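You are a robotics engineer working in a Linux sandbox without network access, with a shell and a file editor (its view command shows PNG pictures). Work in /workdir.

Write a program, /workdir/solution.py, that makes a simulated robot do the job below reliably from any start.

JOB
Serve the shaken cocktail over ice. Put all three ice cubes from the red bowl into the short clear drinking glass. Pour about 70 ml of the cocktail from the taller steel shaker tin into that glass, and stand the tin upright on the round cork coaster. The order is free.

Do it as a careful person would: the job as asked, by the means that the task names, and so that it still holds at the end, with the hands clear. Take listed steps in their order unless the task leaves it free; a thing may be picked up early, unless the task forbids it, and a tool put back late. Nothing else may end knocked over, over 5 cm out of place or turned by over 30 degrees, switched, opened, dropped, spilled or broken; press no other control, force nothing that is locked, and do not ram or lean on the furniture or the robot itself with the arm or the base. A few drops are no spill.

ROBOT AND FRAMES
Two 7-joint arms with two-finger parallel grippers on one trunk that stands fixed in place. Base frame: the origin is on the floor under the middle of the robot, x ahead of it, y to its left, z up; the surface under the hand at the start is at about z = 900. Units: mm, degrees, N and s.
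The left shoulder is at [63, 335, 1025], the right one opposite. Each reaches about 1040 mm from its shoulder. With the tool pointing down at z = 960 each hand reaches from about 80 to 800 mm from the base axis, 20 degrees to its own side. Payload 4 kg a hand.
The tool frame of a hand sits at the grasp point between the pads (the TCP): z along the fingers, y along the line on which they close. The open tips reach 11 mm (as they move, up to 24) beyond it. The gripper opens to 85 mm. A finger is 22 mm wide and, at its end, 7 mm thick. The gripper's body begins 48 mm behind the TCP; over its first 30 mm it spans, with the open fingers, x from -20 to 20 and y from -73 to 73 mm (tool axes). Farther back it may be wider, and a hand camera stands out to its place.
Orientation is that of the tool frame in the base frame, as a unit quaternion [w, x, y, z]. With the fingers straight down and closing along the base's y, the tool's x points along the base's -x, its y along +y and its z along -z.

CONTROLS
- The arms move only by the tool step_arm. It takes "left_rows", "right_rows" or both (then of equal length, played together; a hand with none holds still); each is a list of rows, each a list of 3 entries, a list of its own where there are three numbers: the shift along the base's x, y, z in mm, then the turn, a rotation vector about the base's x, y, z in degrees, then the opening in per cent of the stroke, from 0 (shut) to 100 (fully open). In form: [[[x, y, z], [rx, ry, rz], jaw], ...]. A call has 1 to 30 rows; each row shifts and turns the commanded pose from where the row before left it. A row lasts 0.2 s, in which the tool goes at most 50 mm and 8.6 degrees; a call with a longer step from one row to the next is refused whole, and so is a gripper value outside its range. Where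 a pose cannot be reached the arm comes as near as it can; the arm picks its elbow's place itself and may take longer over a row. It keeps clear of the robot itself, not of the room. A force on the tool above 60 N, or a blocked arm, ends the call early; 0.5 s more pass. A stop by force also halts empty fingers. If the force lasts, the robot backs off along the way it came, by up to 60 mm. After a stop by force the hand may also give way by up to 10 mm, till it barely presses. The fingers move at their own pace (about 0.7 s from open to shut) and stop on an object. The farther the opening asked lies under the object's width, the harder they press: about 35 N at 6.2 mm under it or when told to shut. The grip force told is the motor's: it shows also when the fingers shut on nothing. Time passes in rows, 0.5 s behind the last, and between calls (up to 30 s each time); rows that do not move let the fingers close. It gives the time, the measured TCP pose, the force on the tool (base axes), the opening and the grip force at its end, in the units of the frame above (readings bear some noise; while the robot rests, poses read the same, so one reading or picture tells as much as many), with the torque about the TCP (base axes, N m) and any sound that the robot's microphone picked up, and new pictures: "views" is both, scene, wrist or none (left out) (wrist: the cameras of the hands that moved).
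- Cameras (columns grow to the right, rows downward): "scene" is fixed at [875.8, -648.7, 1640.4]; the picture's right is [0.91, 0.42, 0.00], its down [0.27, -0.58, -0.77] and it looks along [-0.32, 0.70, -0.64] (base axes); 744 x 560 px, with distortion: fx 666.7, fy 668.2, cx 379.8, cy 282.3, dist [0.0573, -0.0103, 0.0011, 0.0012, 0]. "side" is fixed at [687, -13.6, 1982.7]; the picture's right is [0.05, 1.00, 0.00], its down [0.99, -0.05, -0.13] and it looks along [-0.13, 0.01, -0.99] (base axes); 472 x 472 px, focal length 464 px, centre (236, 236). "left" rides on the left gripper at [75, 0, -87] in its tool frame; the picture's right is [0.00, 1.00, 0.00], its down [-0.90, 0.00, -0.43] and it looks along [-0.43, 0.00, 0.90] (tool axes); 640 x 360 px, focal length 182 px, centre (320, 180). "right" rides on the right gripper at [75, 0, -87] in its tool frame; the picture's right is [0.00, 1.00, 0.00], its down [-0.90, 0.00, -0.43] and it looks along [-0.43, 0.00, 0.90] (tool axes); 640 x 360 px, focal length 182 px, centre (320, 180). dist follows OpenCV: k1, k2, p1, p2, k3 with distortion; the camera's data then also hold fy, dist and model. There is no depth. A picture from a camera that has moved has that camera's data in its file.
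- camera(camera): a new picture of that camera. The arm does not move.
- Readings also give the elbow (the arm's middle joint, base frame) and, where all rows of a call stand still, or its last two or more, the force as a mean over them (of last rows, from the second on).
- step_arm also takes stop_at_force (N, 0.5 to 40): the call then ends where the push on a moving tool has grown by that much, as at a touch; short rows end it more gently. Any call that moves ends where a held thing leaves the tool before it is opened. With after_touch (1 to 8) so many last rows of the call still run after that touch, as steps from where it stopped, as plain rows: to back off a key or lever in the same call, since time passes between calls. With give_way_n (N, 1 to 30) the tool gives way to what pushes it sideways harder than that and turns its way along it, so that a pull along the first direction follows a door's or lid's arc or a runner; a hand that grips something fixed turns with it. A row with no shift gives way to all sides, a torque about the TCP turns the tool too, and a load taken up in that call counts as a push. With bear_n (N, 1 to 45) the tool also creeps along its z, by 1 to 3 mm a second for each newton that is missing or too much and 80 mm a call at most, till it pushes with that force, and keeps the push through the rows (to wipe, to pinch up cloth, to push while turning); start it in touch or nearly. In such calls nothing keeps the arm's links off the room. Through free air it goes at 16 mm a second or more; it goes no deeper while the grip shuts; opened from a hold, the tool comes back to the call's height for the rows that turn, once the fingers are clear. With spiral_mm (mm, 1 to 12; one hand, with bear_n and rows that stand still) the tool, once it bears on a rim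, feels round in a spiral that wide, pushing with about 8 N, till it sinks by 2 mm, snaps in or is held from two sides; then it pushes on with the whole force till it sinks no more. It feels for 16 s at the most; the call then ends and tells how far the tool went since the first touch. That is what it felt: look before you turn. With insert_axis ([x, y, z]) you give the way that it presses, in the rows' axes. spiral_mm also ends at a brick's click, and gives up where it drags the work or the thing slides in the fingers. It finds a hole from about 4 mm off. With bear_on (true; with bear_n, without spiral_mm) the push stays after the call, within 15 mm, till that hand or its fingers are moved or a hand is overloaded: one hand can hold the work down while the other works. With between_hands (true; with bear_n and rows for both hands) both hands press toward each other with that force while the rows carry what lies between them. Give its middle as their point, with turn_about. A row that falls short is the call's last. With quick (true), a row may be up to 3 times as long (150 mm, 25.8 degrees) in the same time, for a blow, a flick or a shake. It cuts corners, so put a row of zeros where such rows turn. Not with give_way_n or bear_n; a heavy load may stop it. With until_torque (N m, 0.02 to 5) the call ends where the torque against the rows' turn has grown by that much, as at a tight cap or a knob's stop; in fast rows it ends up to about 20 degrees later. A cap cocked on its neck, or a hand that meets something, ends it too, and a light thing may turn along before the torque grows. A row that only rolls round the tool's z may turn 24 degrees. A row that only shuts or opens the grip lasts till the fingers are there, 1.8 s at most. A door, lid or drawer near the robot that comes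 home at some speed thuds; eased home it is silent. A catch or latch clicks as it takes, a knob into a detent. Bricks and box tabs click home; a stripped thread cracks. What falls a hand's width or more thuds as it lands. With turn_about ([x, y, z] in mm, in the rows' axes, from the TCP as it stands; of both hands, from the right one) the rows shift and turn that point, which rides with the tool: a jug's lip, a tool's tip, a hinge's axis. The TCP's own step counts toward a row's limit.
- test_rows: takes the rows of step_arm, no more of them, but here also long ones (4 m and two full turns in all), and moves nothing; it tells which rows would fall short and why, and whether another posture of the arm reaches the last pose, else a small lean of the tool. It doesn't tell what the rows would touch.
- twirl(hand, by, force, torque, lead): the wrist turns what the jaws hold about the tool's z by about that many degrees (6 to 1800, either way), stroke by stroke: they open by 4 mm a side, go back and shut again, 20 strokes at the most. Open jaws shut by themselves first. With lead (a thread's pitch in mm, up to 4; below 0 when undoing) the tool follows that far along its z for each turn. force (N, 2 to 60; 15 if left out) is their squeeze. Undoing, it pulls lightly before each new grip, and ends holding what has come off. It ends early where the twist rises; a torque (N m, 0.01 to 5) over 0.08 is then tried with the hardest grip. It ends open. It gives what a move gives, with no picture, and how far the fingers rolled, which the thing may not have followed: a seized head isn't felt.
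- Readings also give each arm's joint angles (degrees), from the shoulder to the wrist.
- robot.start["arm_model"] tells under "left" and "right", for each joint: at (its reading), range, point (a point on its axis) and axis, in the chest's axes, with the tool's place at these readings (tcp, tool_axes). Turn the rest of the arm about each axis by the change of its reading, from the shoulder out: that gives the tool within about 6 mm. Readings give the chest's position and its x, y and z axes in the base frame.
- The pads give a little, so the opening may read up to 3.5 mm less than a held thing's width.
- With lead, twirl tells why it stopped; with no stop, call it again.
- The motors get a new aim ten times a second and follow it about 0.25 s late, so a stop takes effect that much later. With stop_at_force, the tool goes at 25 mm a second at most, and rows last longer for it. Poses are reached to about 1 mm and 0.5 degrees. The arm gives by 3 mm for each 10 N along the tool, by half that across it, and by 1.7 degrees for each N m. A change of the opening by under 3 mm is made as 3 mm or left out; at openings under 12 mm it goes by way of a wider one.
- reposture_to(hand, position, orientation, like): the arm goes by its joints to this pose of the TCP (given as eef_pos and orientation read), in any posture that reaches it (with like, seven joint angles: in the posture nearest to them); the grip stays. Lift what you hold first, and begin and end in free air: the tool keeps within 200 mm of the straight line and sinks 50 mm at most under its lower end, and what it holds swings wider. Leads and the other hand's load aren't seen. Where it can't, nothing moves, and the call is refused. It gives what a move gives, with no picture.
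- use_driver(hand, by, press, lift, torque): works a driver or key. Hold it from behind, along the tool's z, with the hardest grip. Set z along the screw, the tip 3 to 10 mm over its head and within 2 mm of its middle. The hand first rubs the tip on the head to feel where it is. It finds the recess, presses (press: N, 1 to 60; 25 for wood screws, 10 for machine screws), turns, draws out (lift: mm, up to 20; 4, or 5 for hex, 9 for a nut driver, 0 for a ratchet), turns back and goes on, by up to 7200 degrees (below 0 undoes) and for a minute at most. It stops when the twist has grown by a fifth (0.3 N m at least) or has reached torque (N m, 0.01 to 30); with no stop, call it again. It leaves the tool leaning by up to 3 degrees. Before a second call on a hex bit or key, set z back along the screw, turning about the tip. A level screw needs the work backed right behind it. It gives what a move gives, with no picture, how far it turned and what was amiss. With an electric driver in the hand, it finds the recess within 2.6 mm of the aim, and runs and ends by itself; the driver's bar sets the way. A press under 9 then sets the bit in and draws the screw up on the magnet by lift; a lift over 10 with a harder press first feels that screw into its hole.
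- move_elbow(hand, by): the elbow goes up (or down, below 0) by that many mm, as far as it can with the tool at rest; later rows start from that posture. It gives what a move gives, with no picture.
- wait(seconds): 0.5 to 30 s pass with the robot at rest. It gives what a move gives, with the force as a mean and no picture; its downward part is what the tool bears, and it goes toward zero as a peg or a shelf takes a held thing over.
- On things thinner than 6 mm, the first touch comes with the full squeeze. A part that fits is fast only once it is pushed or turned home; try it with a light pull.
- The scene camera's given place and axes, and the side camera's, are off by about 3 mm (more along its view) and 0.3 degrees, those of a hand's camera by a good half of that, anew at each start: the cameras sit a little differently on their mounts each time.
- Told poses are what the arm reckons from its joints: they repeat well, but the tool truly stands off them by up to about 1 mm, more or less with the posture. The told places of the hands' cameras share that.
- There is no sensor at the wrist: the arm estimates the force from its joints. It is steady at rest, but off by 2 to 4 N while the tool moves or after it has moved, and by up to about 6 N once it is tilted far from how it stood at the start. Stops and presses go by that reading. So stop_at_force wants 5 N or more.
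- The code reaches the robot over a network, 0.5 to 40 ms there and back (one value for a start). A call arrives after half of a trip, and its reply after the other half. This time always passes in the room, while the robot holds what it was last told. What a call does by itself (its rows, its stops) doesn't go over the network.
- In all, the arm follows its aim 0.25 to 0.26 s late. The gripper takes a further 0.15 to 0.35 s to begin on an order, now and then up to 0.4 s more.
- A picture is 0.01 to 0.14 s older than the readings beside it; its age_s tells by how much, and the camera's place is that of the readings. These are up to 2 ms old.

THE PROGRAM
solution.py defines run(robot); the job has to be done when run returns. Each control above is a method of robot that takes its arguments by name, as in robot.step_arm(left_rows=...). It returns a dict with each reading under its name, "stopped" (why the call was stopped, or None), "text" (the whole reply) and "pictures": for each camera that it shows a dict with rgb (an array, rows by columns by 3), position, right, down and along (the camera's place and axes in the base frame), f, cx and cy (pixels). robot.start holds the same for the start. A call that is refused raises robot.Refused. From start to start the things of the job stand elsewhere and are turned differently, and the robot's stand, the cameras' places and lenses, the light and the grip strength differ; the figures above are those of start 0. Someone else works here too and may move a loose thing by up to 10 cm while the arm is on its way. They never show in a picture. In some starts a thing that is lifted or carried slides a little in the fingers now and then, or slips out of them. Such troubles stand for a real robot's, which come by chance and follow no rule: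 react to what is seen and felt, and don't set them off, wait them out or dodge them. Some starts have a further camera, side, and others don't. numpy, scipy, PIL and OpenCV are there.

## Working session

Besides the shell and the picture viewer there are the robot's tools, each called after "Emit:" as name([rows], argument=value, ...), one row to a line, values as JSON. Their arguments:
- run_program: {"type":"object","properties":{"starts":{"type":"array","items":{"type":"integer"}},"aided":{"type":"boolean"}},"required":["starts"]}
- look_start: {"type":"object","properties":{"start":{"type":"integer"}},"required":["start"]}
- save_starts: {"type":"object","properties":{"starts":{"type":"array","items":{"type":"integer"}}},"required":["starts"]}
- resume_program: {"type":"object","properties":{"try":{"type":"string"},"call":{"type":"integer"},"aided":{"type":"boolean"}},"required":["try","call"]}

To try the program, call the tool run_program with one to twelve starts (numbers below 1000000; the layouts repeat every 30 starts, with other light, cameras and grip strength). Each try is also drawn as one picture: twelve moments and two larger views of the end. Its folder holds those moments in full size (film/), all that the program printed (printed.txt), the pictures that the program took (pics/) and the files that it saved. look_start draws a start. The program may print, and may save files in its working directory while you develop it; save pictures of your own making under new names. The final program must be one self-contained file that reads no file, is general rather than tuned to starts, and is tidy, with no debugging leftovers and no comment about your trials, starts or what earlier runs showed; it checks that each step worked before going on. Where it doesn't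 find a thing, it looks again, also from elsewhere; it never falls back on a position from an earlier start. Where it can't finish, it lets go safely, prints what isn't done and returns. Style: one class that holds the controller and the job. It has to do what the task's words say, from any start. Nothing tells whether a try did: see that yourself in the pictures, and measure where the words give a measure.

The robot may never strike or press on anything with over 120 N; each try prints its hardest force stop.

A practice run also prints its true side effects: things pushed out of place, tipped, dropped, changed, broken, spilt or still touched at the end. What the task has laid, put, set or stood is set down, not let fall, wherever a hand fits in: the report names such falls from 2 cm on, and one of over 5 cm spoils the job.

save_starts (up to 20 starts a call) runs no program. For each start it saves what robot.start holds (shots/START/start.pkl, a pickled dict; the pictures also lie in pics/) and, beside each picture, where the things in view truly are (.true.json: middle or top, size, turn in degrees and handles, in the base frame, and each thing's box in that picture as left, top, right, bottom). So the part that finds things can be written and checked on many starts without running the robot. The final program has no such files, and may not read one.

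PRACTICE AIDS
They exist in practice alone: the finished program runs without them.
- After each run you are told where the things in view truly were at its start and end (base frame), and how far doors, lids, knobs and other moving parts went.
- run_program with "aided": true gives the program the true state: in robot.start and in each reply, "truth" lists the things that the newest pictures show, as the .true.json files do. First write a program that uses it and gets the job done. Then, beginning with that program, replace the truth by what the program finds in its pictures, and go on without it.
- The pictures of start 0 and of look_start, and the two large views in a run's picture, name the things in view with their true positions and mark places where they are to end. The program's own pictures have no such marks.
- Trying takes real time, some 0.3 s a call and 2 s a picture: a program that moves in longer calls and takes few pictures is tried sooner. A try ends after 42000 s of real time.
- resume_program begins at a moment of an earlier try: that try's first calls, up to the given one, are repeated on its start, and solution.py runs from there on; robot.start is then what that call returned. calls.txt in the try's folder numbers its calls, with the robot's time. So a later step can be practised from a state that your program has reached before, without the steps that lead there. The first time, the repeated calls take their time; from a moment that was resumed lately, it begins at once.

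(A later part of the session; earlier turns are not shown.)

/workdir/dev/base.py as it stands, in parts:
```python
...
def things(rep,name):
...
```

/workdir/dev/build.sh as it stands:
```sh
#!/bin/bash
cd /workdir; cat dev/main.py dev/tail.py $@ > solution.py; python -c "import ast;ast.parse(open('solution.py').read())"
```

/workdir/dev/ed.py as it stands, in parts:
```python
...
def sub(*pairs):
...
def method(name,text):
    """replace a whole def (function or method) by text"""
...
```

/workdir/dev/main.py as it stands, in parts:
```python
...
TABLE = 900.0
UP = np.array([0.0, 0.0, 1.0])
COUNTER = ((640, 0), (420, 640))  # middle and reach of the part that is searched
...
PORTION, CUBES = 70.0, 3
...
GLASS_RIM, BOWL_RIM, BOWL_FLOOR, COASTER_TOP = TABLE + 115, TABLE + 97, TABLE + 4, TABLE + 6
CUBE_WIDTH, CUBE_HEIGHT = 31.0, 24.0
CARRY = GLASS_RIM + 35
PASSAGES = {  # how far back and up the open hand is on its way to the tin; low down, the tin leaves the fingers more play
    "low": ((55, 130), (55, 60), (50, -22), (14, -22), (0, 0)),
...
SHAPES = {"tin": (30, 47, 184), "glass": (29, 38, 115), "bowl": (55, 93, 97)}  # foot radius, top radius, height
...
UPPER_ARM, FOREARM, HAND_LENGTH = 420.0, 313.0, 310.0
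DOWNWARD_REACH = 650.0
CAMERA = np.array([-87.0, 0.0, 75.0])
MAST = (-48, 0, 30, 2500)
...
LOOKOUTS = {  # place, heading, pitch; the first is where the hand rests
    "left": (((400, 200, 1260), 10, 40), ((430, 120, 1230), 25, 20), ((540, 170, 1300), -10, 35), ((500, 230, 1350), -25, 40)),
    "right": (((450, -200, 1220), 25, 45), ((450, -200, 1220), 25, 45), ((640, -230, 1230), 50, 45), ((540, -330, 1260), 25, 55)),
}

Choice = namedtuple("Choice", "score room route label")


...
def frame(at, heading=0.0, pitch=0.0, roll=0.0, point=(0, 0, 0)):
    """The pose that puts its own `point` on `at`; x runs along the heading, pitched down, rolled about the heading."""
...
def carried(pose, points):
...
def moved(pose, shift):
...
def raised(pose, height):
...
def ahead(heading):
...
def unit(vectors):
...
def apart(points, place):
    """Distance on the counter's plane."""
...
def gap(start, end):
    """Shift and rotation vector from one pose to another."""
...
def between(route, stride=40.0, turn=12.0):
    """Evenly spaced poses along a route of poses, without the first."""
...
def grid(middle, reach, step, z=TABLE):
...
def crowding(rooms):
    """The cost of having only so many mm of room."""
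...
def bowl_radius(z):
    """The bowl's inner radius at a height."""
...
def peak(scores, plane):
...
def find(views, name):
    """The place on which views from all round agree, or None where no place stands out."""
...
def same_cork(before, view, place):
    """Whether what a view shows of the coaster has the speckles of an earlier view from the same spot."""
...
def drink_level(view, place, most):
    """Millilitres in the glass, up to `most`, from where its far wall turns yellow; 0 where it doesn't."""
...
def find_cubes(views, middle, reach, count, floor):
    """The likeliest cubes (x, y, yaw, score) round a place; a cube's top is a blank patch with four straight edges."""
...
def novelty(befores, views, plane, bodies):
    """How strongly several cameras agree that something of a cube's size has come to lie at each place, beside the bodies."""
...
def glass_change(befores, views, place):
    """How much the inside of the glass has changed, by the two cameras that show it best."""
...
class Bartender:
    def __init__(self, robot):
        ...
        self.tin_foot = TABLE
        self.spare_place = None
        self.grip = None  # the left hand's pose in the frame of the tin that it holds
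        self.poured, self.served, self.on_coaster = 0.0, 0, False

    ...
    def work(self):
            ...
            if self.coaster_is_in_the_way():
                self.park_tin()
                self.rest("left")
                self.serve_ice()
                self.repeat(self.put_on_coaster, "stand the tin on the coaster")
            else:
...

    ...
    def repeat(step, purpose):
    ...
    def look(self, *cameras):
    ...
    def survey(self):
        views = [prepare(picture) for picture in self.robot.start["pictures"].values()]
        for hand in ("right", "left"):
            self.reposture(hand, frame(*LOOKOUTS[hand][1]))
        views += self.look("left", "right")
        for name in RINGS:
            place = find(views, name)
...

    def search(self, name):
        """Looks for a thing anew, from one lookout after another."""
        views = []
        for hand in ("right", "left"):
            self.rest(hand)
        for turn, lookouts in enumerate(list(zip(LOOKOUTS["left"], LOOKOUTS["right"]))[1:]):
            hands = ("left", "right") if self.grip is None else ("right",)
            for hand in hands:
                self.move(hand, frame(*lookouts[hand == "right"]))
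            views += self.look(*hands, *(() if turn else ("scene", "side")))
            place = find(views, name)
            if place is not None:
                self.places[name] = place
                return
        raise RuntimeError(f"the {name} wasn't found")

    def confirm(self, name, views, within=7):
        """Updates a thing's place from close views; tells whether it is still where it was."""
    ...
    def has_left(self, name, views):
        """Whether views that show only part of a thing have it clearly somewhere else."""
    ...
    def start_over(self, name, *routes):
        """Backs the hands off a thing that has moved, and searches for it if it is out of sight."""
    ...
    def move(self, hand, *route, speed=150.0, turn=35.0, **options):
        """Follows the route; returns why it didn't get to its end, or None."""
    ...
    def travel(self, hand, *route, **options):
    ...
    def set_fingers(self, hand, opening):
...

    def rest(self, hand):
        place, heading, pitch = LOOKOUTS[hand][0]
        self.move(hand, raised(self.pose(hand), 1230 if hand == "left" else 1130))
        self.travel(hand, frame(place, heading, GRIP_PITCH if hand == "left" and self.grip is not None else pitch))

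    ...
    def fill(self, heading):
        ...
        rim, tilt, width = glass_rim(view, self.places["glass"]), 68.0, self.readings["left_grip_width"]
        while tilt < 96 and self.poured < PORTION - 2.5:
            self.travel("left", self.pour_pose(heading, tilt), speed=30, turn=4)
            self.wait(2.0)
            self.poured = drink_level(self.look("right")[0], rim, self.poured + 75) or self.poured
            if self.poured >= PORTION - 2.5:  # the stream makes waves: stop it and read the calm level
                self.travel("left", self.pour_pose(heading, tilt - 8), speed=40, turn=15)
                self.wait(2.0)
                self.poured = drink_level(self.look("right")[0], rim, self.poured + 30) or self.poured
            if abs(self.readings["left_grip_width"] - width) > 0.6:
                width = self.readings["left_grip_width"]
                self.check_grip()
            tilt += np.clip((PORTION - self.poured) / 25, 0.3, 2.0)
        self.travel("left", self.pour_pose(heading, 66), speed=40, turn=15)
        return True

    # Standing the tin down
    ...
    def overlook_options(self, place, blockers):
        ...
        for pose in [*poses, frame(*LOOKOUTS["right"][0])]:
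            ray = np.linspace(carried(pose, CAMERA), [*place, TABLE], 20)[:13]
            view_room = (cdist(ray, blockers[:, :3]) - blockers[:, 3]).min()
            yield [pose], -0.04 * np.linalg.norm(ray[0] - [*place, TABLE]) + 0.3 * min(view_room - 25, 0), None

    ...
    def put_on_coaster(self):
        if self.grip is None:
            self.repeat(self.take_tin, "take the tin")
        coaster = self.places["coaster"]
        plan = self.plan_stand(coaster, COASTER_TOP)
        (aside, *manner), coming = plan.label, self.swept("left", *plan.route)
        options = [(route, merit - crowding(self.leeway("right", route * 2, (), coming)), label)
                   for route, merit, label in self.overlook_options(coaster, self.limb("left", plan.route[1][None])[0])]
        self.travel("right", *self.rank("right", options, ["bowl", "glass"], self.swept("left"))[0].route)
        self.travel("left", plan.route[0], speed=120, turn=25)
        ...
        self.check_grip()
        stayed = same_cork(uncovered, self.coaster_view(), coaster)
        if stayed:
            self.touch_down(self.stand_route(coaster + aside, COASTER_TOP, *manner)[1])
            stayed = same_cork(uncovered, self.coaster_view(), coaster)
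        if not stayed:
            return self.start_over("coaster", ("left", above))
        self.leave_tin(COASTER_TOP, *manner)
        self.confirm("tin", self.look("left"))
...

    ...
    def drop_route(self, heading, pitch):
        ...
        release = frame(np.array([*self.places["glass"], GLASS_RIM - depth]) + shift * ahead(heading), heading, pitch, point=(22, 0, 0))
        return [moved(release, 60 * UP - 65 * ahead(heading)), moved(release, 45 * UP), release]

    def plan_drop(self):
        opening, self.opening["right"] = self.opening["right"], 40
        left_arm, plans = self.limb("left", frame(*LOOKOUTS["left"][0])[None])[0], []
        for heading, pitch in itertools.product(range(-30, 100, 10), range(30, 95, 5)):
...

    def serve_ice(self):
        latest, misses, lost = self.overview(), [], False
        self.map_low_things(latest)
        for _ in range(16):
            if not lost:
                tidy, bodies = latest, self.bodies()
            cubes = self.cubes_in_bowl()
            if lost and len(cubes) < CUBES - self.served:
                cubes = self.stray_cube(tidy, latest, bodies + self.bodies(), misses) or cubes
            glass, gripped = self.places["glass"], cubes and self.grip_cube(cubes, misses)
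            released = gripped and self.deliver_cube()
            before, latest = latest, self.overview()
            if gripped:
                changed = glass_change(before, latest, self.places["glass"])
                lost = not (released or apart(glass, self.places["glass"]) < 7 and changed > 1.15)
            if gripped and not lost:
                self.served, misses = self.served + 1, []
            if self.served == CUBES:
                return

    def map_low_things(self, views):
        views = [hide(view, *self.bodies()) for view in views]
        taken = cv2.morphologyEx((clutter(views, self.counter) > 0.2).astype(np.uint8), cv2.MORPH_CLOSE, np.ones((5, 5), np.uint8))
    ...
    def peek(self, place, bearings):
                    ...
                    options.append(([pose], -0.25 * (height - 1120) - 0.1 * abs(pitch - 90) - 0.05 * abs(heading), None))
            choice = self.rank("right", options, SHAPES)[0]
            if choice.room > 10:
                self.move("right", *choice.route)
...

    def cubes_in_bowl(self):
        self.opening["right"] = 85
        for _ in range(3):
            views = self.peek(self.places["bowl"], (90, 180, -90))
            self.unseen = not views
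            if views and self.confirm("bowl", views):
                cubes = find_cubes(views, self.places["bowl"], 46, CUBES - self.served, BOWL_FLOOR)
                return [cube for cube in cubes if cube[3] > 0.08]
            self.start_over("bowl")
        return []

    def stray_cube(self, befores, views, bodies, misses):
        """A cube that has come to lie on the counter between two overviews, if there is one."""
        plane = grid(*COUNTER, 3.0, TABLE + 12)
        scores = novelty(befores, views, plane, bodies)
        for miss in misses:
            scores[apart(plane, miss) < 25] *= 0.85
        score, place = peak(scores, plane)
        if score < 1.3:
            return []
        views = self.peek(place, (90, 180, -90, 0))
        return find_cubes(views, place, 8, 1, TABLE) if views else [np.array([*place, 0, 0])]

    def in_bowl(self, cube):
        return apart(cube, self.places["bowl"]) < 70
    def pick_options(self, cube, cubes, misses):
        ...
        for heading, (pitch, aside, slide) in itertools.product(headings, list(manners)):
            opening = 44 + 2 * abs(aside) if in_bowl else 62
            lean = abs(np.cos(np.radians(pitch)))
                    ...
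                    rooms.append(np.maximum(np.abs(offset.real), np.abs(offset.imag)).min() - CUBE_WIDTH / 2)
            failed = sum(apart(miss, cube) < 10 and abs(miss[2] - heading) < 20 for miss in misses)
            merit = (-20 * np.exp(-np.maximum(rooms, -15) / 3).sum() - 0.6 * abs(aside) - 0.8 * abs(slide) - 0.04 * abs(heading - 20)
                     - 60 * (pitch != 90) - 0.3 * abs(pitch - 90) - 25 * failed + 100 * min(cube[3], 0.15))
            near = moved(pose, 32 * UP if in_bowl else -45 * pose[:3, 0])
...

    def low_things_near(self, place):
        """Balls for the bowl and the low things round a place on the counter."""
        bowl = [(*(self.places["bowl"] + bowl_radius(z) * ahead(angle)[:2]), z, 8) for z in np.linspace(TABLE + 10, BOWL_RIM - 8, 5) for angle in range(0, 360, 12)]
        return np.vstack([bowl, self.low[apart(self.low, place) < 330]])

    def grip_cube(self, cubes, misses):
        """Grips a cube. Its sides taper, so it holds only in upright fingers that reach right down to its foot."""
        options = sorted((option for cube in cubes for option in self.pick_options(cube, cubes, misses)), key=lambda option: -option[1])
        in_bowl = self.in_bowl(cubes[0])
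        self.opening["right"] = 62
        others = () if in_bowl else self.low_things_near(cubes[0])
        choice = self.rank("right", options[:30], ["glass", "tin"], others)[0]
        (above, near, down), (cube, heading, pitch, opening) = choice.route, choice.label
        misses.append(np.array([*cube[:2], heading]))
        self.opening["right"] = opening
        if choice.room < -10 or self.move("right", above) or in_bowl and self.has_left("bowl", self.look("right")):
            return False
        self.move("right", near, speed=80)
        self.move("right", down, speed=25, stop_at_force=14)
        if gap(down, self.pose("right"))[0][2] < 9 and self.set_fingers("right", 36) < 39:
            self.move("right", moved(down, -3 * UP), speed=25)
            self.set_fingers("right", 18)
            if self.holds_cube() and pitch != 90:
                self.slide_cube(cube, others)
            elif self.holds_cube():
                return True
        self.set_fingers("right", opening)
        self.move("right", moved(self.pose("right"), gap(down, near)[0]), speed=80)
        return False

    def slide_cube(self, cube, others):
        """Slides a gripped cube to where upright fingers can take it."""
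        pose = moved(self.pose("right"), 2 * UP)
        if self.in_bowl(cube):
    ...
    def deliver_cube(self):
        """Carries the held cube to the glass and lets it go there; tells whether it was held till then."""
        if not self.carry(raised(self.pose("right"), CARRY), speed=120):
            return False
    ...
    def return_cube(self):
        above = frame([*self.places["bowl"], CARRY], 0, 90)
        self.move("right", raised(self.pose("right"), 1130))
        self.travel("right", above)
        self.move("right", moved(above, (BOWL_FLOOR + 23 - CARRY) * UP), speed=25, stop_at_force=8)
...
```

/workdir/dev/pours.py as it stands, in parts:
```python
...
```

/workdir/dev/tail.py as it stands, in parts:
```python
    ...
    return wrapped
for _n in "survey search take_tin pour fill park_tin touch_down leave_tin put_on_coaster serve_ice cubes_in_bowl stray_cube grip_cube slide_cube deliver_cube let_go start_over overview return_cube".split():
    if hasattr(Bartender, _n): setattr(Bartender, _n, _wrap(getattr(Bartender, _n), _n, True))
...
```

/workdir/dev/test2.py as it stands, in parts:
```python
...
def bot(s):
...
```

```bash
cd /workdir; cp dev/main.py dev/main_030.py; python - <<'E'
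import sys; sys.path.insert(0,'dev')
from ed import *
sub('''DOWNWARD_REACH = 650.0
''','''ARM_REACH, DOWNWARD_REACH = 715.0, 660.0  # from the shoulder to the wrist, and on the counter to upright fingers
''',
'''
Choice = namedtuple''','''STOWED = ((440, 400, 1360), 0, 40)  # the left hand, out of the right arm's way

Choice = namedtuple''',
'''        self.spare_place = None
''','''        self.spare_place = None
        self.doubted = None  # where the coaster lay when it last seemed to have moved under the tin
''',
'''                self.park_tin()
                self.rest("left")
                self.serve_ice()
''','''                self.park_tin()
                self.rest("left")
                self.serve_ice()
''',
'''        for hand in ("right", "left"):
            self.reposture(hand, frame(*LOOKOUTS[hand][1]))
        views += self.look("left", "right")
''','''        for hand in ("right", "left"):
            self.repeat(lambda: self.unfold(hand), f"bring the {hand} arm into its posture")
        views += self.look("left", "right")
''',
'''    def rest(self, hand):
        place, heading, pitch = LOOKOUTS[hand][0]
        self.move(hand, raised(self.pose(hand), 1230 if hand == "left" else 1130))
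''','''    def unfold(self, hand):
        """Takes an arm into its working posture; where it finds no way there, shifts it a little for the next try."""
        try:
            self.reposture(hand, frame(*LOOKOUTS[hand][1]))
            return True
        except self.robot.Refused:
            self.move(hand, moved(self.pose(hand), (0, 22 if hand == "left" else -22, 12)))
            return False

    def lifted(self, hand, height):
        """The hand's pose raised to a height, and drawn toward the shoulder as far as the arm's length asks."""
        pose = raised(self.pose(hand), height)
        wrist = carried(pose, (-HAND_LENGTH, 0, 0)) - self.shoulder[hand]
        beyond = np.hypot(*wrist[:2]) - np.sqrt(max(ARM_REACH ** 2 - wrist[2] ** 2, 0))
        return moved(pose, -max(beyond, 0) * unit(wrist * (1, 1, 0)))

    def rest(self, hand):
        place, heading, pitch = LOOKOUTS[hand][0]
        self.move(hand, self.lifted(hand, 1230 if hand == "left" else 1130))
''',
# pour
'''        while tilt < 96 and self.poured < PORTION - 2.5:
            self.travel("left", self.pour_pose(heading, tilt), speed=30, turn=4)
            self.wait(2.0)
            self.poured = drink_level(self.look("right")[0], rim, self.poured + 75) or self.poured
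            if self.poured >= PORTION - 2.5:  # the stream makes waves: stop it and read the calm level
                self.travel("left", self.pour_pose(heading, tilt - 8), speed=40, turn=15)
                self.wait(2.0)
                self.poured = drink_level(self.look("right")[0], rim, self.poured + 30) or self.poured
''','''        while tilt < 96 and self.poured < PORTION - 4:
            self.travel("left", self.pour_pose(heading, tilt), speed=30, turn=4)
            self.wait(2.0)
            self.poured = drink_level(self.look("right")[0], rim, self.poured + 75) or self.poured
            if self.poured > PORTION - 25:  # the stream makes waves: near the end, stop it and read the calm level
                self.travel("left", self.pour_pose(heading, tilt - 8), speed=40, turn=15)
                self.poured = self.calm_level(rim) or self.poured
''',
'''            tilt += np.clip((PORTION - self.poured) / 25, 0.3, 2.0)
        self.travel("left", self.pour_pose(heading, 66), speed=40, turn=15)
        return True
''','''            tilt += np.clip((PORTION - self.poured) / 25, 0.2, 2.0)
        self.travel("left", self.pour_pose(heading, 66), speed=40, turn=15)
        return True

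    def calm_level(self, rim):
        levels = []
        for pause in (1.5, 0.5, 0.5):
            self.wait(pause)
            levels.append(drink_level(self.look("right")[0], rim, self.poured + 30))
        return np.median(levels)
''',
# coaster
'''        if self.grip is None:
            self.repeat(self.take_tin, "take the tin")
        coaster = self.places["coaster"]
''','''        if self.grip is None:
            self.rest("left")
            self.repeat(self.take_tin, "take the tin")
        coaster = self.places["coaster"]
''',
'''        options = [(route, merit - crowding(self.leeway("right", route * 2, (), coming)), label)
                   for route, merit, label in self.overlook_options(coaster, self.limb("left", plan.route[1][None])[0])]
''','''        blockers = np.vstack([self.limb("left", plan.route[1][None])[0], [(*self.places["glass"], z, 25) for z in (TABLE + 40, TABLE + 90)]])
        options = [(route, merit - crowding(self.leeway("right", route * 2, (), coming)), label)
                   for route, merit, label in self.overlook_options(coaster, blockers)]
''',
'''            ray = np.linspace(carried(pose, CAMERA), [*place, TABLE], 20)[:13]
''','''            ray = np.linspace(carried(pose, CAMERA), [*place, TABLE], 20)[:15]
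''',
'''        stayed = same_cork(uncovered, self.coaster_view(), coaster)
        if stayed:
            self.touch_down(self.stand_route(coaster + aside, COASTER_TOP, *manner)[1])
            stayed = same_cork(uncovered, self.coaster_view(), coaster)
        if not stayed:
            return self.start_over("coaster", ("left", above))
''','''        only_shaded = self.doubted is not None and apart(coaster, self.doubted) < 7  # the tin's shadow can hide the speckles
        stayed = only_shaded or same_cork(uncovered, self.coaster_view(), coaster)
        if stayed:
            self.touch_down(self.stand_route(coaster + aside, COASTER_TOP, *manner)[1])
            stayed = only_shaded or same_cork(uncovered, self.coaster_view(), coaster)
        if not stayed:
            self.doubted = coaster
            return self.start_over("coaster", ("left", above))
''',
# drop
'''        return [moved(release, 60 * UP - 65 * ahead(heading)), moved(release, 45 * UP), release]
''','''        back = np.interp(pitch, [30, 70], [125, 70])
        return [moved(release, 55 * UP - back * ahead(heading)), moved(release, 45 * UP), release]
''',
'''self.limb("left", frame(*LOOKOUTS["left"][0])[None])[0], []''','''self.limb("left", frame(*STOWED)[None])[0], []''',
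'''        if not self.carry(raised(self.pose("right"), CARRY), speed=120):''','''        if not self.carry(self.lifted("right", CARRY), speed=120):''',
'''        self.move("right", raised(self.pose("right"), 1130))
        self.travel("right", above)''','''        self.move("right", self.lifted("right", 1130))
        self.travel("right", above)''',
)
method('search','''
    def search(self, name):
        """Looks for a thing anew, from one lookout after another."""
        views, stowed = [], apart(self.pose("left")[:, 3], STOWED[0]) < 20
        for hand in ("right",) if stowed else ("right", "left"):
            self.rest(hand)
        hands = ("right",) if stowed or self.grip is not None else ("left", "right")
        for turn in (1, 2, 3):
            for hand in hands:
                self.move(hand, frame(*LOOKOUTS[hand][turn]))
            views += self.look(*hands, *(("scene", "side") if turn == 1 else ()))
            place = find(views, name)
            if place is not None:
                self.places[name] = place
                return
        raise RuntimeError(f"the {name} wasn't found")
''')
method('serve_ice','''
    def serve_ice(self):
        views = self.look("left")
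        self.travel("left", frame(*STOWED))
        latest, misses, any_lost = self.overview(), [], False
        self.map_low_things(views + latest)
        for _ in range(18):
            if not any_lost:
                tidy, bodies = latest, self.bodies()
            cubes = self.cubes_in_bowl()
            if any_lost and not (cubes and cubes[0][3] > FAINT):
                cubes = self.stray_cube(tidy, latest, bodies + self.bodies(), misses) or cubes
            glass, gripped = self.places["glass"], cubes and self.grip_cube(cubes, misses)
            released = gripped and self.deliver_cube()
            before, latest = latest, self.overview()
            if released or gripped and apart(glass, self.places["glass"]) < 7 and glass_change(before, latest, glass) > 1.15:
                self.served, misses = self.served + 1, []
            elif gripped:
                any_lost = True
            if self.served == CUBES:
                return
''')
method('cubes_in_bowl','''
    def cubes_in_bowl(self):
        """The likeliest cube in the bowl, however faint, and the others that show clearly."""
        self.opening["right"] = 85
        for _ in range(3):
            views = self.peek(self.places["bowl"], (90, 180, -90))
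            self.unseen = not views
            if views and self.confirm("bowl", views):
                best, *others = find_cubes(views, self.places["bowl"], 46, CUBES - self.served, BOWL_FLOOR)
                return [best, *(cube for cube in others if cube[3] > FAINT)]
            self.start_over("bowl")
        return []
''')
method('stray_cube','''
    def stray_cube(self, befores, views, bodies, misses):
        """A cube that has come to lie on the counter between two overviews, if there is one."""
        plane = grid(*COUNTER, 3.0, TABLE + 12)
        scores = novelty(befores, views, plane, bodies)
        for miss, _, _ in misses:
            scores[apart(plane, miss) < 35] *= 0.95 if miss[3] > FAINT / 2 else 0.7
        score, place = peak(scores, plane)
        if score < 1.3:
            return []
        views = self.peek(place, (90, 180, -90, 0))
        return find_cubes(views, place, 10, 1, TABLE) if views else [np.array([*place, 0, 0])]
''')
sub('''CUBE_WIDTH, CUBE_HEIGHT = 31.0, 24.0
''','''CUBE_WIDTH, CUBE_HEIGHT = 31.0, 24.0
FAINT = 0.08  # under this score, what looks like a cube may be a reflection
''',
'''            failed = sum(apart(miss, cube) < 10 and abs(miss[2] - heading) < 20 for miss in misses)
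''','''            failed = sum((abs(turned - heading) < 20) * (1 + (leant == pitch)) for miss, turned, leant in misses if apart(miss, cube) < 10)
''',
'''- 0.3 * abs(pitch - 90) - 25 * failed''','''- 0.3 * abs(pitch - 90) - 20 * failed''',
'''    def low_things_near(self, place):
        """Balls for the bowl and the low things round a place on the counter."""
        bowl = [(*(self.places["bowl"] + bowl_radius(z) * ahead(angle)[:2]), z, 8) for z in np.linspace(TABLE + 10, BOWL_RIM - 8, 5) for angle in range(0, 360, 12)]
        return np.vstack([bowl, self.low[apart(self.low, place) < 330]])
''','''    def brushing(self, route):
        """The cost of a route down on the counter that comes near the bowl or the low things."""
        bowl = [(*(self.places["bowl"] + bowl_radius(z) * ahead(angle)[:2]), z, 8) for z in np.linspace(TABLE + 10, BOWL_RIM - 8, 5) for angle in range(0, 360, 12)]
        return crowding(self.leeway("right", route, (), np.vstack([bowl, self.low[apart(self.low, route[-1][:, 3]) < 330]]))[-1:])
''')
method('grip_cube','''
    def grip_cube(self, cubes, misses):
        """Grips a cube. Its sides taper, so it holds only in upright fingers that reach right down to its foot."""
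        options = sorted((option for cube in cubes for option in self.pick_options(cube, cubes, misses)), key=lambda option: -option[1])[:30]
        in_bowl = self.in_bowl(cubes[0])
        self.opening["right"] = 56
        if not in_bowl:
            options = [(route, merit - self.brushing(route), label) for route, merit, label in options]
        choice = self.rank("right", options, ["glass", "tin"], self.swept("left"))[0]
        (above, near, down), (cube, heading, pitch, opening) = choice.route, choice.label
        misses.append((cube, heading, pitch))
        self.opening["right"] = opening
        if choice.room < -10 or self.move("right", above) or in_bowl and self.has_left("bowl", self.look("right")):
            return False
        if in_bowl:
            self.move("right", near, speed=80)
        self.move("right", near, down, speed=25, stop_at_force=14)
        if gap(down, self.pose("right"))[0][2] < 9 and self.set_fingers("right", 36) < 39:
            self.move("right", moved(down, -3 * UP), speed=25)
            self.set_fingers("right", 18)
            if self.holds_cube() and pitch != 90:
                self.slide_cube(cube)
            elif self.holds_cube():
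                return True
        self.set_fingers("right", opening)
        self.move("right", moved(self.pose("right"), gap(down, near)[0]), speed=80)
        return False
''')
method('slide_cube','''
    def slide_cube(self, cube):
        """Slides a gripped cube to where upright fingers can take it."""
        pose = moved(self.pose("right"), 2 * UP)
        if self.in_bowl(cube):
            self.move("right", moved(pose, [*(0.6 * (self.places["bowl"] - cube[:2])), 0]), speed=25, stop_at_force=12)
            return
        options = []
        for bearing, length in itertools.product(range(0, 360, 20), (40, 80, 120, 170, 220)):
            shift = length * ahead(bearing)
            goal = cube[:2] + shift[:2]
            beyond = apart(goal, self.shoulder["right"]) - DOWNWARD_REACH
            free = min(*(apart(goal, self.places[name]) - SHAPES[name][1] for name in SHAPES), apart(self.low, goal).min(initial=500) + 15)
            merit = -0.5 * max(beyond, 0) - 0.5 * max(65 - free, 0) - 0.5 * max(450 - goal[0], 0) - 0.02 * length
            options.append(([moved(pose, shift)], merit - self.brushing([moved(pose, 0.25 * shift), moved(pose, shift)]), None))
        self.move("right", *self.rank("right", options, ["glass", "tin"])[0].route, speed=25, stop_at_force=14)
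''')
sub('opening = 44 + 2 * abs(aside) if in_bowl else 62','opening = 44 + 2 * abs(aside) if in_bowl else 56',
'''            choice = self.rank("right", options, SHAPES)[0]
''','''            choice = self.rank("right", options, SHAPES, self.swept("left"))[0]
''')
E
sed -i 's/"survey search take_tin/"survey unfold search take_tin/' dev/tail.py; dev/build.sh dev/drops.py; sed -n 1,40p dev/t7.py
```

```text
# offline: planned clearances for all layouts, against the juicer too
from test2 import *
from plan0 import truetall
for s in range(30):
    b=bot(s); L=layout(s); b.places={k:L[k].astype(float) for k in('tin','glass','coaster','bowl')}; b.tall=truetall(L['bowl'])
    def at(h,P):
        x,y,z,w=M.Rotation.from_matrix(P[:3,:3]@M.TOOL_AXES).as_quat(); b.readings[h+'_orientation']=[w,x,y,z]; b.readings[h+'_eef_pos']=P[:3,3]
    J=[(*(L['bowl']+[75,186]),70,982)]
    jr=lambda h,route:b.leeway(h,[b.pose(h),*route],J,())[2]
    at('left',M.frame(*M.LOOKOUTS['left'][1])); at('right',M.frame(*M.LOOKOUTS['right'][1]))
    o=((b.grasp_route(h,w),8*(w=='low')-0.05*abs(h-35),(h,w)) for h in range(-60,95,5) for w in M.PASSAGES); c=b.rank('left',o,['glass','bowl'])[0]
    out=f"{s:2d} grasp {c.label} {c.room:.0f} j{jr('left',c.route):.0f}"; at('left',M.moved(c.route[-1],150*M.UP)); b.grip=M.TIN_GRIP; b.spare_place=b.places['tin']
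    p,w=b.plan_pour(); out+=f" | pour {p.label} {p.room:.0f} j{jr('left',p.route):.0f} watch {w.label} {w.room:.0f} j{jr('right',w.route):.0f}"; at('left',p.route[0]); at('right',w.route[0])
    way=b.coaster_is_in_the_way(); c=b.plan_stand(b.places['coaster'],906); out+=f" | stand {np.linalg.norm(c.label[0]):.0f} {c.label[1:]} {c.room:.0f} j{jr('left',c.route):.0f}"
    b.grip=None; b.places['tin']=b.spare_place if way else b.places['coaster']; d=b.plan_drop(); at('right',d.route[0]); out+=f" | park {int(way)} drop {d.label} {d.room:.0f} j{jr('right',d.route):.0f}"
    print(out.replace("'",""))
```

```bash
cd /workdir/dev; python - <<'E'
from test2 import *
b=bot(0)
for P in (M.STOWED,((420,400,1360),20,40)):
    print(b.limb('left',M.between([M.frame(*M.LOOKOUTS['left'][0]),M.frame(*P)]))[1])
E
timeout 500 python t7.py | cut -c1-200 | awk '{print $1,$(NF-5),$(NF-3),$(NF-2),$(NF-1),$NF}' | tr '\n' ';'
```

```text
-4.670009178227495
48.838604225300585
0 1 (40, 30) 43 j92;1 0 (30, 75) 73 j97;2 0 (70, 40) 49 j101;3 0 (30, 75) 65 j63;4 0 (30, 65) 60 j82;5 0 (60, 35) 43 j102;6 0 (30, 65) 63 j56;7 0 (40, 60) 64 j177;8 0 (30, 60) 75 j127;9 0 (30, 60) 65 j62;10 0 (30, 50) 68 j73;11 0 (30, 50) 70 j88;12 1 (40, 30) 25 j104;13 0 (30, 65) 54 j124;14 0 (30, 50) 77 j81;15 0 (60, 35) 36 j86;16 0 (30, 55) 57 j124;17 0 (50, 45) 53 j75;18 1 (30, 40) 56 j115;19 0 (30, 35) 47 j49;20 1 (40, 30) 48 j92;21 0 (30, 65) 69 j70;22 0 (30, 60) 57 j83;23 0 (30, 60) 70 j78;24 0 (30, 45) 65 j66;25 0 (30, 50) 75 j74;26 0 (30, 65) 61 j62;27 0 (30, 65) 56 j102;28 0 (30, 35) 47 j70;29 0 (30, 50) 77 j84;
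```

```bash
cd /workdir; sed -i 's/STOWED = ((440, 400, 1360), 0, 40)/STOWED = ((420, 400, 1360), 20, 40)/' dev/main.py; dev/build.sh dev/drops.py
```

```text
(no output)
```

Emit:
run_program(starts=[38,10,16,74,73], aided=true)

```text
start 38: the program ran to its end; ended at 614 s after 434 calls; force stops 0; side effects: none; picture: runs/032_start38/film.png
truly, at the start (base frame, mm): ice cube middle [629.0, -300.0, 916.0], turned 90.0 degrees; cocktail glass middle [647.0, 137.0, 958.0], turned -150.0 degrees; ice cube middle [658.0, -297.0, 916.0], turned 90.0 degrees; ice cube middle [598.0, -300.0, 917.0], turned 90.0 degrees; large shaker tin middle [509.0, 83.0, 989.0], turned -97.0 degrees; coaster middle [820.0, 111.0, 903.0], turned 31.0 degrees; rosemary sprig middle [453.0, 214.0, 904.0], turned -30.0 degrees; rosemary sprig middle [464.0, 259.0, 922.0], turned 166.0 degrees; rosemary sprig middle [508.0, 199.0, 909.0], turned -11.0 degrees; rosemary sprig middle [448.0, 264.0, 904.0], turned -53.0 degrees; rosemary sprig middle [508.0, 257.0, 922.0], turned -100.0 degrees; rosemary sprig middle [486.0, 258.0, 913.0], turned 175.0 degrees; cocktail strainer middle [507.0, -165.0, 908.0], turned 116.0 degrees; rosemary sprig middle [490.0, 254.0, 904.0], turned -54.0 degrees; rosemary sprig middle [482.0, 282.0, 911.0], turned 174.0 degrees; rosemary sprig middle [534.0, 247.0, 904.0], turned -55.0 degrees
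truly, at the end (base frame, mm): cocktail glass middle [647.0, 138.0, 958.0], turned -150.0 degrees; ice cube middle [636.0, 129.0, 978.0], turned -143.0 degrees; large shaker tin middle [823.0, 110.0, 995.0], turned -97.0 degrees; coaster middle [820.0, 111.0, 903.0], turned 31.0 degrees; twist-off cap middle [562.0, 478.0, 1124.0], turned 74.0 degrees; twist-off cap middle [544.0, 574.0, 1124.0], turned 42.0 degrees; cocktail strainer middle [507.0, -165.0, 908.0], turned 116.0 degrees; red ice bowl middle [629.0, -296.0, 948.0], turned 88.0 degrees; whiskey bottle middle [603.0, 380.0, 1058.0], turned 68.0 degrees; syrup bottle middle [461.0, 446.0, 997.0], turned 70.0 degrees; black pestle middle [407.0, -478.0, 946.0], turned 123.0 degrees; rosemary sprig middle [391.0, -493.0, 934.0], turned 117.0 degrees; glass citrus juicer middle [703.0, -110.0, 941.0], turned 174.0 degrees; cream soda bottle middle [562.0, 478.0, 1012.0], turned 74.0 degrees; stripped rosemary stalk middle [715.0, -235.0, 901.0], turned -115.0 degrees; white mortar middle [417.0, -494.0, 925.0], turned 90.0 degrees
t=613.7 poured 71.2 served 3 coaster True side True

start 10: the program ran to its end; ended at 874 s after 645 calls; force stops 0; side effects: rosemary stalk was pushed out of place; picture: runs/032_start10/film.png
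truly, at the start (base frame, mm): ice cube middle [579.0, -250.0, 916.0], turned 90.0 degrees; cocktail glass middle [811.0, 11.0, 958.0], turned 177.0 degrees; ice cube middle [608.0, -247.0, 916.0], turned 90.0 degrees; ice cube middle [548.0, -250.0, 917.0], turned 90.0 degrees; large shaker tin middle [488.0, 128.0, 989.0], turned 170.0 degrees; coaster middle [777.0, 201.0, 903.0], turned 56.0 degrees; cocktail strainer middle [457.0, -116.0, 908.0], turned 116.0 degrees; black pestle middle [357.0, -428.0, 946.0], turned 123.0 degrees; rosemary sprig middle [403.0, 264.0, 904.0], turned -30.0 degrees; rosemary sprig middle [458.0, 249.0, 909.0], turned -11.0 degrees; rosemary sprig middle [341.0, -443.0, 934.0], turned 117.0 degrees; rosemary sprig middle [414.0, 308.0, 922.0], turned 166.0 degrees; rosemary sprig middle [458.0, 307.0, 922.0], turned -100.0 degrees; rosemary sprig middle [437.0, 307.0, 913.0], turned 175.0 degrees; red ice bowl middle [578.0, -247.0, 948.0], turned 90.0 degrees; rosemary sprig middle [398.0, 314.0, 904.0], turned -53.0 degrees
truly, at the end (base frame, mm): ice cube middle [713.0, -72.0, 931.0], turned -178.0 degrees; cocktail glass middle [811.0, 12.0, 958.0], turned 177.0 degrees; large shaker tin middle [782.0, 206.0, 995.0], turned 145.0 degrees; coaster middle [777.0, 201.0, 903.0], turned 56.0 degrees; twist-off cap middle [512.0, 528.0, 1124.0], turned 74.0 degrees; red ice bowl middle [611.0, -220.0, 948.0], turned 85.0 degrees; cocktail strainer middle [457.0, -116.0, 908.0], turned 116.0 degrees; twist-off cap middle [494.0, 624.0, 1124.0], turned 42.0 degrees; whiskey bottle middle [554.0, 430.0, 1058.0], turned 68.0 degrees; black pestle middle [357.0, -428.0, 946.0], turned 123.0 degrees; rosemary sprig middle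 [341.0, -443.0, 934.0], turned 117.0 degrees; glass citrus juicer middle [650.0, -65.0, 941.0], turned 172.0 degrees; wooden muddler middle [530.0, -433.0, 921.0], turned -86.0 degrees; white mortar middle [366.0, -444.0, 925.0], turned 90.0 degrees; syrup bottle middle [411.0, 496.0, 997.0], turned 70.0 degrees; cream soda bottle middle [512.0, 528.0, 1012.0], turned 74.0 degrees
Not done: only 2 of 3 ice cubes were put into the glass
t=873.4 poured 71.2 served 2 coaster True side True

start 16: the program ran to its end; ended at 408 s after 303 calls; force stops 0; side effects: ice bowl was pushed out of place; picture: runs/032_start16/film.png
truly, at the start (base frame, mm): ice cube middle [629.0, -250.0, 916.0], turned 90.0 degrees; cocktail glass middle [666.0, 190.0, 958.0], turned 19.0 degrees; ice cube middle [658.0, -247.0, 916.0], turned 90.0 degrees; ice cube middle [598.0, -250.0, 917.0], turned 90.0 degrees; large shaker tin middle [421.0, 123.0, 989.0], turned -130.0 degrees; coaster middle [924.0, 286.0, 903.0], turned -30.0 degrees; rosemary sprig middle [453.0, 264.0, 904.0], turned -30.0 degrees; cocktail strainer middle [507.0, -115.0, 908.0], turned 116.0 degrees; rosemary sprig middle [464.0, 309.0, 922.0], turned 166.0 degrees; rosemary sprig middle [508.0, 249.0, 909.0], turned -11.0 degrees; rosemary sprig middle [448.0, 314.0, 904.0], turned -53.0 degrees; rosemary sprig middle [508.0, 307.0, 922.0], turned -100.0 degrees; rosemary sprig middle [486.0, 308.0, 913.0], turned 175.0 degrees; rosemary sprig middle [490.0, 304.0, 904.0], turned -54.0 degrees; rosemary sprig middle [482.0, 332.0, 911.0], turned 174.0 degrees; black pestle middle [407.0, -428.0, 946.0], turned 123.0 degrees
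truly, at the end (base frame, mm): cocktail glass middle [666.0, 190.0, 958.0], turned 19.0 degrees; ice cube middle [672.0, 181.0, 953.0], turned 25.0 degrees; large shaker tin middle [923.0, 281.0, 995.0], turned -154.0 degrees; coaster middle [924.0, 286.0, 903.0], turned -30.0 degrees; twist-off cap middle [562.0, 528.0, 1124.0], turned 74.0 degrees; cocktail strainer middle [507.0, -115.0, 908.0], turned 116.0 degrees; twist-off cap middle [544.0, 624.0, 1124.0], turned 42.0 degrees; red ice bowl middle [638.0, -318.0, 948.0], turned 78.0 degrees; black pestle middle [407.0, -428.0, 946.0], turned 123.0 degrees; whiskey bottle middle [603.0, 430.0, 1058.0], turned 68.0 degrees; white mortar middle [416.0, -444.0, 925.0], turned 90.0 degrees; syrup bottle middle [461.0, 496.0, 997.0], turned 70.0 degrees; wooden muddler middle [580.0, -433.0, 921.0], turned -86.0 degrees; stripped rosemary stalk middle [715.0, -185.0, 901.0], turned -115.0 degrees; cream soda bottle middle [562.0, 528.0, 1012.0], turned 74.0 degrees; glass citrus juicer middle [709.0, -62.0, 941.0], turned 176.0 degrees
t=408.0 poured 67.7 served 3 coaster True side True

start 74: the program ran to its end; ended at 911 s after 669 calls; force stops 0; side effects: ice bowl was pushed out of place; ice bowl was dropped, not set down; picture: runs/032_start74/film.png
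truly, at the start (base frame, mm): ice cube middle [529.0, -200.0, 916.0], turned 90.0 degrees; cocktail glass middle [713.0, 148.0, 958.0], turned -133.0 degrees; ice cube middle [558.0, -197.0, 916.0], turned 90.0 degrees; ice cube middle [498.0, -200.0, 917.0], turned 90.0 degrees; large shaker tin middle [435.0, 169.0, 989.0], turned -20.0 degrees; coaster middle [751.0, 294.0, 903.0], turned 130.0 degrees; cocktail strainer middle [407.0, -66.0, 908.0], turned 116.0 degrees; red ice bowl middle [528.0, -197.0, 948.0], turned 90.0 degrees; rosemary sprig middle [353.0, 314.0, 904.0], turned -30.0 degrees; rosemary sprig middle [408.0, 299.0, 909.0], turned -11.0 degrees; rosemary sprig middle [364.0, 358.0, 922.0], turned 166.0 degrees; rosemary sprig middle [408.0, 357.0, 922.0], turned -100.0 degrees; rosemary sprig middle [387.0, 357.0, 913.0], turned 175.0 degrees; rosemary sprig middle [348.0, 364.0, 904.0], turned -53.0 degrees; rosemary sprig middle [390.0, 353.0, 904.0], turned -54.0 degrees; rosemary sprig middle [382.0, 382.0, 911.0], turned 174.0 degrees
truly, at the end (base frame, mm): 
Not done: only 2 of 3 ice cubes were put into the glass
t=910.7 poured 71.2 served 2 coaster True side True

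start 73: the program ran to its end; ended at 412 s after 311 calls; force stops 0; side effects: none; picture: runs/032_start73/film.png
truly, at the start (base frame, mm): ice cube middle [629.0, -300.0, 916.0], turned 90.0 degrees; cocktail glass middle [644.0, 131.0, 958.0], turned -78.0 degrees; ice cube middle [658.0, -297.0, 916.0], turned 90.0 degrees; ice cube middle [598.0, -300.0, 917.0], turned 90.0 degrees; large shaker tin middle [410.0, 74.0, 989.0], turned -167.0 degrees; coaster middle [892.0, 92.0, 903.0], turned 86.0 degrees; rosemary sprig middle [453.0, 214.0, 904.0], turned -30.0 degrees; rosemary sprig middle [464.0, 259.0, 922.0], turned 166.0 degrees; rosemary sprig middle [508.0, 199.0, 909.0], turned -11.0 degrees; rosemary sprig middle [448.0, 264.0, 904.0], turned -53.0 degrees; cocktail strainer middle [507.0, -165.0, 908.0], turned 116.0 degrees; rosemary sprig middle [508.0, 257.0, 922.0], turned -100.0 degrees; rosemary sprig middle [486.0, 258.0, 913.0], turned 175.0 degrees; rosemary sprig middle [490.0, 254.0, 904.0], turned -54.0 degrees; rosemary sprig middle [482.0, 282.0, 911.0], turned 174.0 degrees; rosemary sprig middle [534.0, 247.0, 904.0], turned -55.0 degrees
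truly, at the end (base frame, mm): ice cube middle [631.0, 136.0, 951.0], turned 32.0 degrees; cocktail glass middle [644.0, 131.0, 958.0], turned -78.0 degrees; ice cube middle [651.0, 120.0, 949.0], turned -144.0 degrees; large shaker tin middle [893.0, 95.0, 995.0], turned 174.0 degrees; coaster middle [892.0, 92.0, 903.0], turned 86.0 degrees; twist-off cap middle [562.0, 478.0, 1124.0], turned 74.0 degrees; twist-off cap middle [544.0, 574.0, 1124.0], turned 42.0 degrees; cocktail strainer middle [507.0, -165.0, 908.0], turned 116.0 degrees; red ice bowl middle [630.0, -296.0, 948.0], turned 90.0 degrees; whiskey bottle middle [603.0, 380.0, 1058.0], turned 68.0 degrees; syrup bottle middle [461.0, 446.0, 997.0], turned 70.0 degrees; black pestle middle [407.0, -478.0, 946.0], turned 123.0 degrees; rosemary sprig middle [391.0, -493.0, 934.0], turned 117.0 degrees; glass citrus juicer middle [703.0, -110.0, 941.0], turned 174.0 degrees; cream soda bottle middle [562.0, 478.0, 1012.0], turned 74.0 degrees; stripped rosemary stalk middle [715.0, -235.0, 901.0], turned -115.0 degrees
t=412.1 poured 71.2 served 3 coaster True side True
```

```bash
cd /workdir; cat dev/ice.sh; python dev/pours.py '032*'; cat > dev/stray.sh <<'E'
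#!/bin/bash
# compact story of the ice phase
sed -n '/serve_ice()/,$p' runs/$1/log.txt | grep -E "FORCED|peak in stray|stray_cube ->|grip_cube ->|deliver_cube ->|slide_cube|rank in grip|stopped in|fell short|confirm\(bowl.*False|search|TRUE|find_cubes" | awk '/TRUE/{sub(/^ *[0-9.]+ +/,""); if($0==last) next; last=$0} {print}' | sed -e 's/ \+/ /g' -e 's/\.0\b//g' -e 's/(\[view[^)]*)//' -e 's/stopped in row.* at </STOP </' -e "s/{'tin.*'bowl'/bowl/" | cut -c1-${2:-190}
E
chmod +x dev/stray.sh; dev/stray.sh 032_start16
```

```text
#!/bin/bash
for d in /workdir/runs/$1; do echo == $d; sed -n '/serve_ice()/,$p' $d/log.txt | grep "FORCED\|TRUE\|peak in stray\|find_cubes\|rank in grip\|rank in slide\|grip_cube ->\|deliver_cube ->\|glass_change\|set_fingers(right,18\|stopped\|fell short at\|let_go" | sed 's/find_cubes(.*) ->/cubes/; s/glass_change(.*) ->/change/; s/ at <.*F\[/ F[/; s/stopped in row.*: \(.\{25\}\).*F\[/stopped \1 F[/; s/\.0\([],)]\)/\1/g; s/rank in //; s/, /,/g' | awk '{k=$0; sub(/^ *[0-9.]+ +/,"",k); if (k ~ /^TRUE/) {if (k==t) next; t=k} print}' | cut -c1-${3:-150} | head -${2:-60}; done
032_start10 78.0:1 80.0:34 81.4:53 73.4:51 73.4:53 73.4:54 82.1:69 74.1:56 74.1:64 74.1:63 82.4:76 74.4:71 74.4:71 74.4:69
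032_start16 78.0:17 80.0:44 81.0:49 73.0:55 73.0:54 73.0:55 81.6:68 73.6:68 73.6:63 73.6:64 81.9:73 73.9:68 73.9:68 73.9:68
032_start38 78.0:23 79.9:41 81.0:54 73.0:54 73.0:54 73.0:54 81.7:75 73.7:71 73.7:68 73.7:71
032_start73 78.0:14 80.0:40 81.2:51 73.2:51 73.2:52 73.2:52 81.9:64 73.9:59 73.9:61 73.9:59 82.4:75 74.4:78 74.4:71 74.4:71
032_start74 80.0:23 81.9:43 82.9:69 74.9:63 74.9:63 74.9:63 83.2:76 75.2:71 75.2:73 75.2:69
TRUE {(629, -250, 916): (90, 0), (658, -247, 916): (90, 0), (598, -250, 917): (90, 0)}
 163 find_cubes -> [[597, -250, 90, 0.28],[626, -250, 0, 0.25],[656, -247, 90, 0.19]]
 163 rank in grip_cube Choice(1.9,room 55,[[656, -247, 90, 0.19],0.00,90,44])
 173.4 grip_cube -> True
 177.1 FORCED DROP at <618,-53,1063.5 h15 p72.4 r2.1>
 178.7 deliver_cube -> False
TRUE {(629, -250, 916): (90, 0), (621, -106, 912): (16, 180), (598, -250, 917): (90, 0)}
 194.4 find_cubes -> [[597, -250, 90, 0.25],[626, -250, 0, 0.2],[591, -224, 90, 0.03]]
 194.4 rank in grip_cube Choice(3.3,room 78,[[626, -250, 0, 0.2],0.00,90,44])
 204.8 grip_cube -> True
 218 deliver_cube -> True
TRUE {(677, 192, 934): (73, 73), (621, -106, 912): (16, 180), (598, -250, 917): (90, 0)}
 234 find_cubes -> [[597, -250, 90, 0.25],[626, -253, 0, 0.05]]
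 234 rank in grip_cube Choice(6.2,room 102,[[597, -250, 90, 0.25],0.00,90,44])
 243.9 grip_cube -> True
 249 FORCED DROP at <584,40,1072 h23 p63.5 r1.5>
 251.3 deliver_cube -> False
TRUE {}
 266.8 find_cubes -> [[634, -261, 37.5, 0.03],[611, -241, 150, 0.02]]
 266.8 peak in stray_cube [5.14,[628, -108]]
 276.5 find_cubes -> [[619, -107, 15, 0.19]]
 276.5 stray_cube -> [[619, -107, 15, 0.19]]
 276.5 rank in grip_cube Choice(-45.8,room 81,[[619, -107, 15, 0.19],15.00,90,56])
 287.7 grip_cube -> True
 300.6 deliver_cube -> True
 317 confirm(bowl,[view,view,view]) -> False bowl: '[629, -299]', 'coaster': '[922.5, 280.5]'}
 325.6 find_cubes -> [[612, -293, 157.5, 0.04]]
 325.6 peak in stray_cube [6.75,[547, -225]]
 333.9 find_cubes -> [[554, -232, 172.5, -0.09]]
 333.9 stray_cube -> [[554, -232, 172.5, -0.09]]
 333.9 rank in grip_cube Choice(-121.6,room 170,[[554, -232, 172.5, -0.09],-7.50,90,56])
 340.7 move(right,<554,-232,968 h-8 p90 r0>,<554,-232,923 h-8 p90 r0>,speed=25,stop_at_force=14) -> STOP <557,-229,951.4 h-7 p88.3 r-0.1> F[-1.3, 2.3, 4.6] w48.5 
 342.9 grip_cube -> False
 358.1 confirm(bowl,[view,view,view]) -> False bowl: '[637, -318]', 'coaster': '[922.5, 280.5]'}
 367 find_cubes -> [[618, -312, 67.5, 0.04]]
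 367 peak in stray_cube [4.94,[610, 72]]
 375.9 find_cubes -> [[601, 70, 52.5, 0.16]]
 375.9 stray_cube -> [[601, 70, 52.5, 0.16]]
 375.9 rank in grip_cube Choice(-20.7,room 10,[[601, 70, 52.5, 0.16],-37.50,90,56])
 387.6 grip_cube -> True
 400.9 deliver_cube -> True
TRUE {(672, 181, 953): (25, 171)}
```

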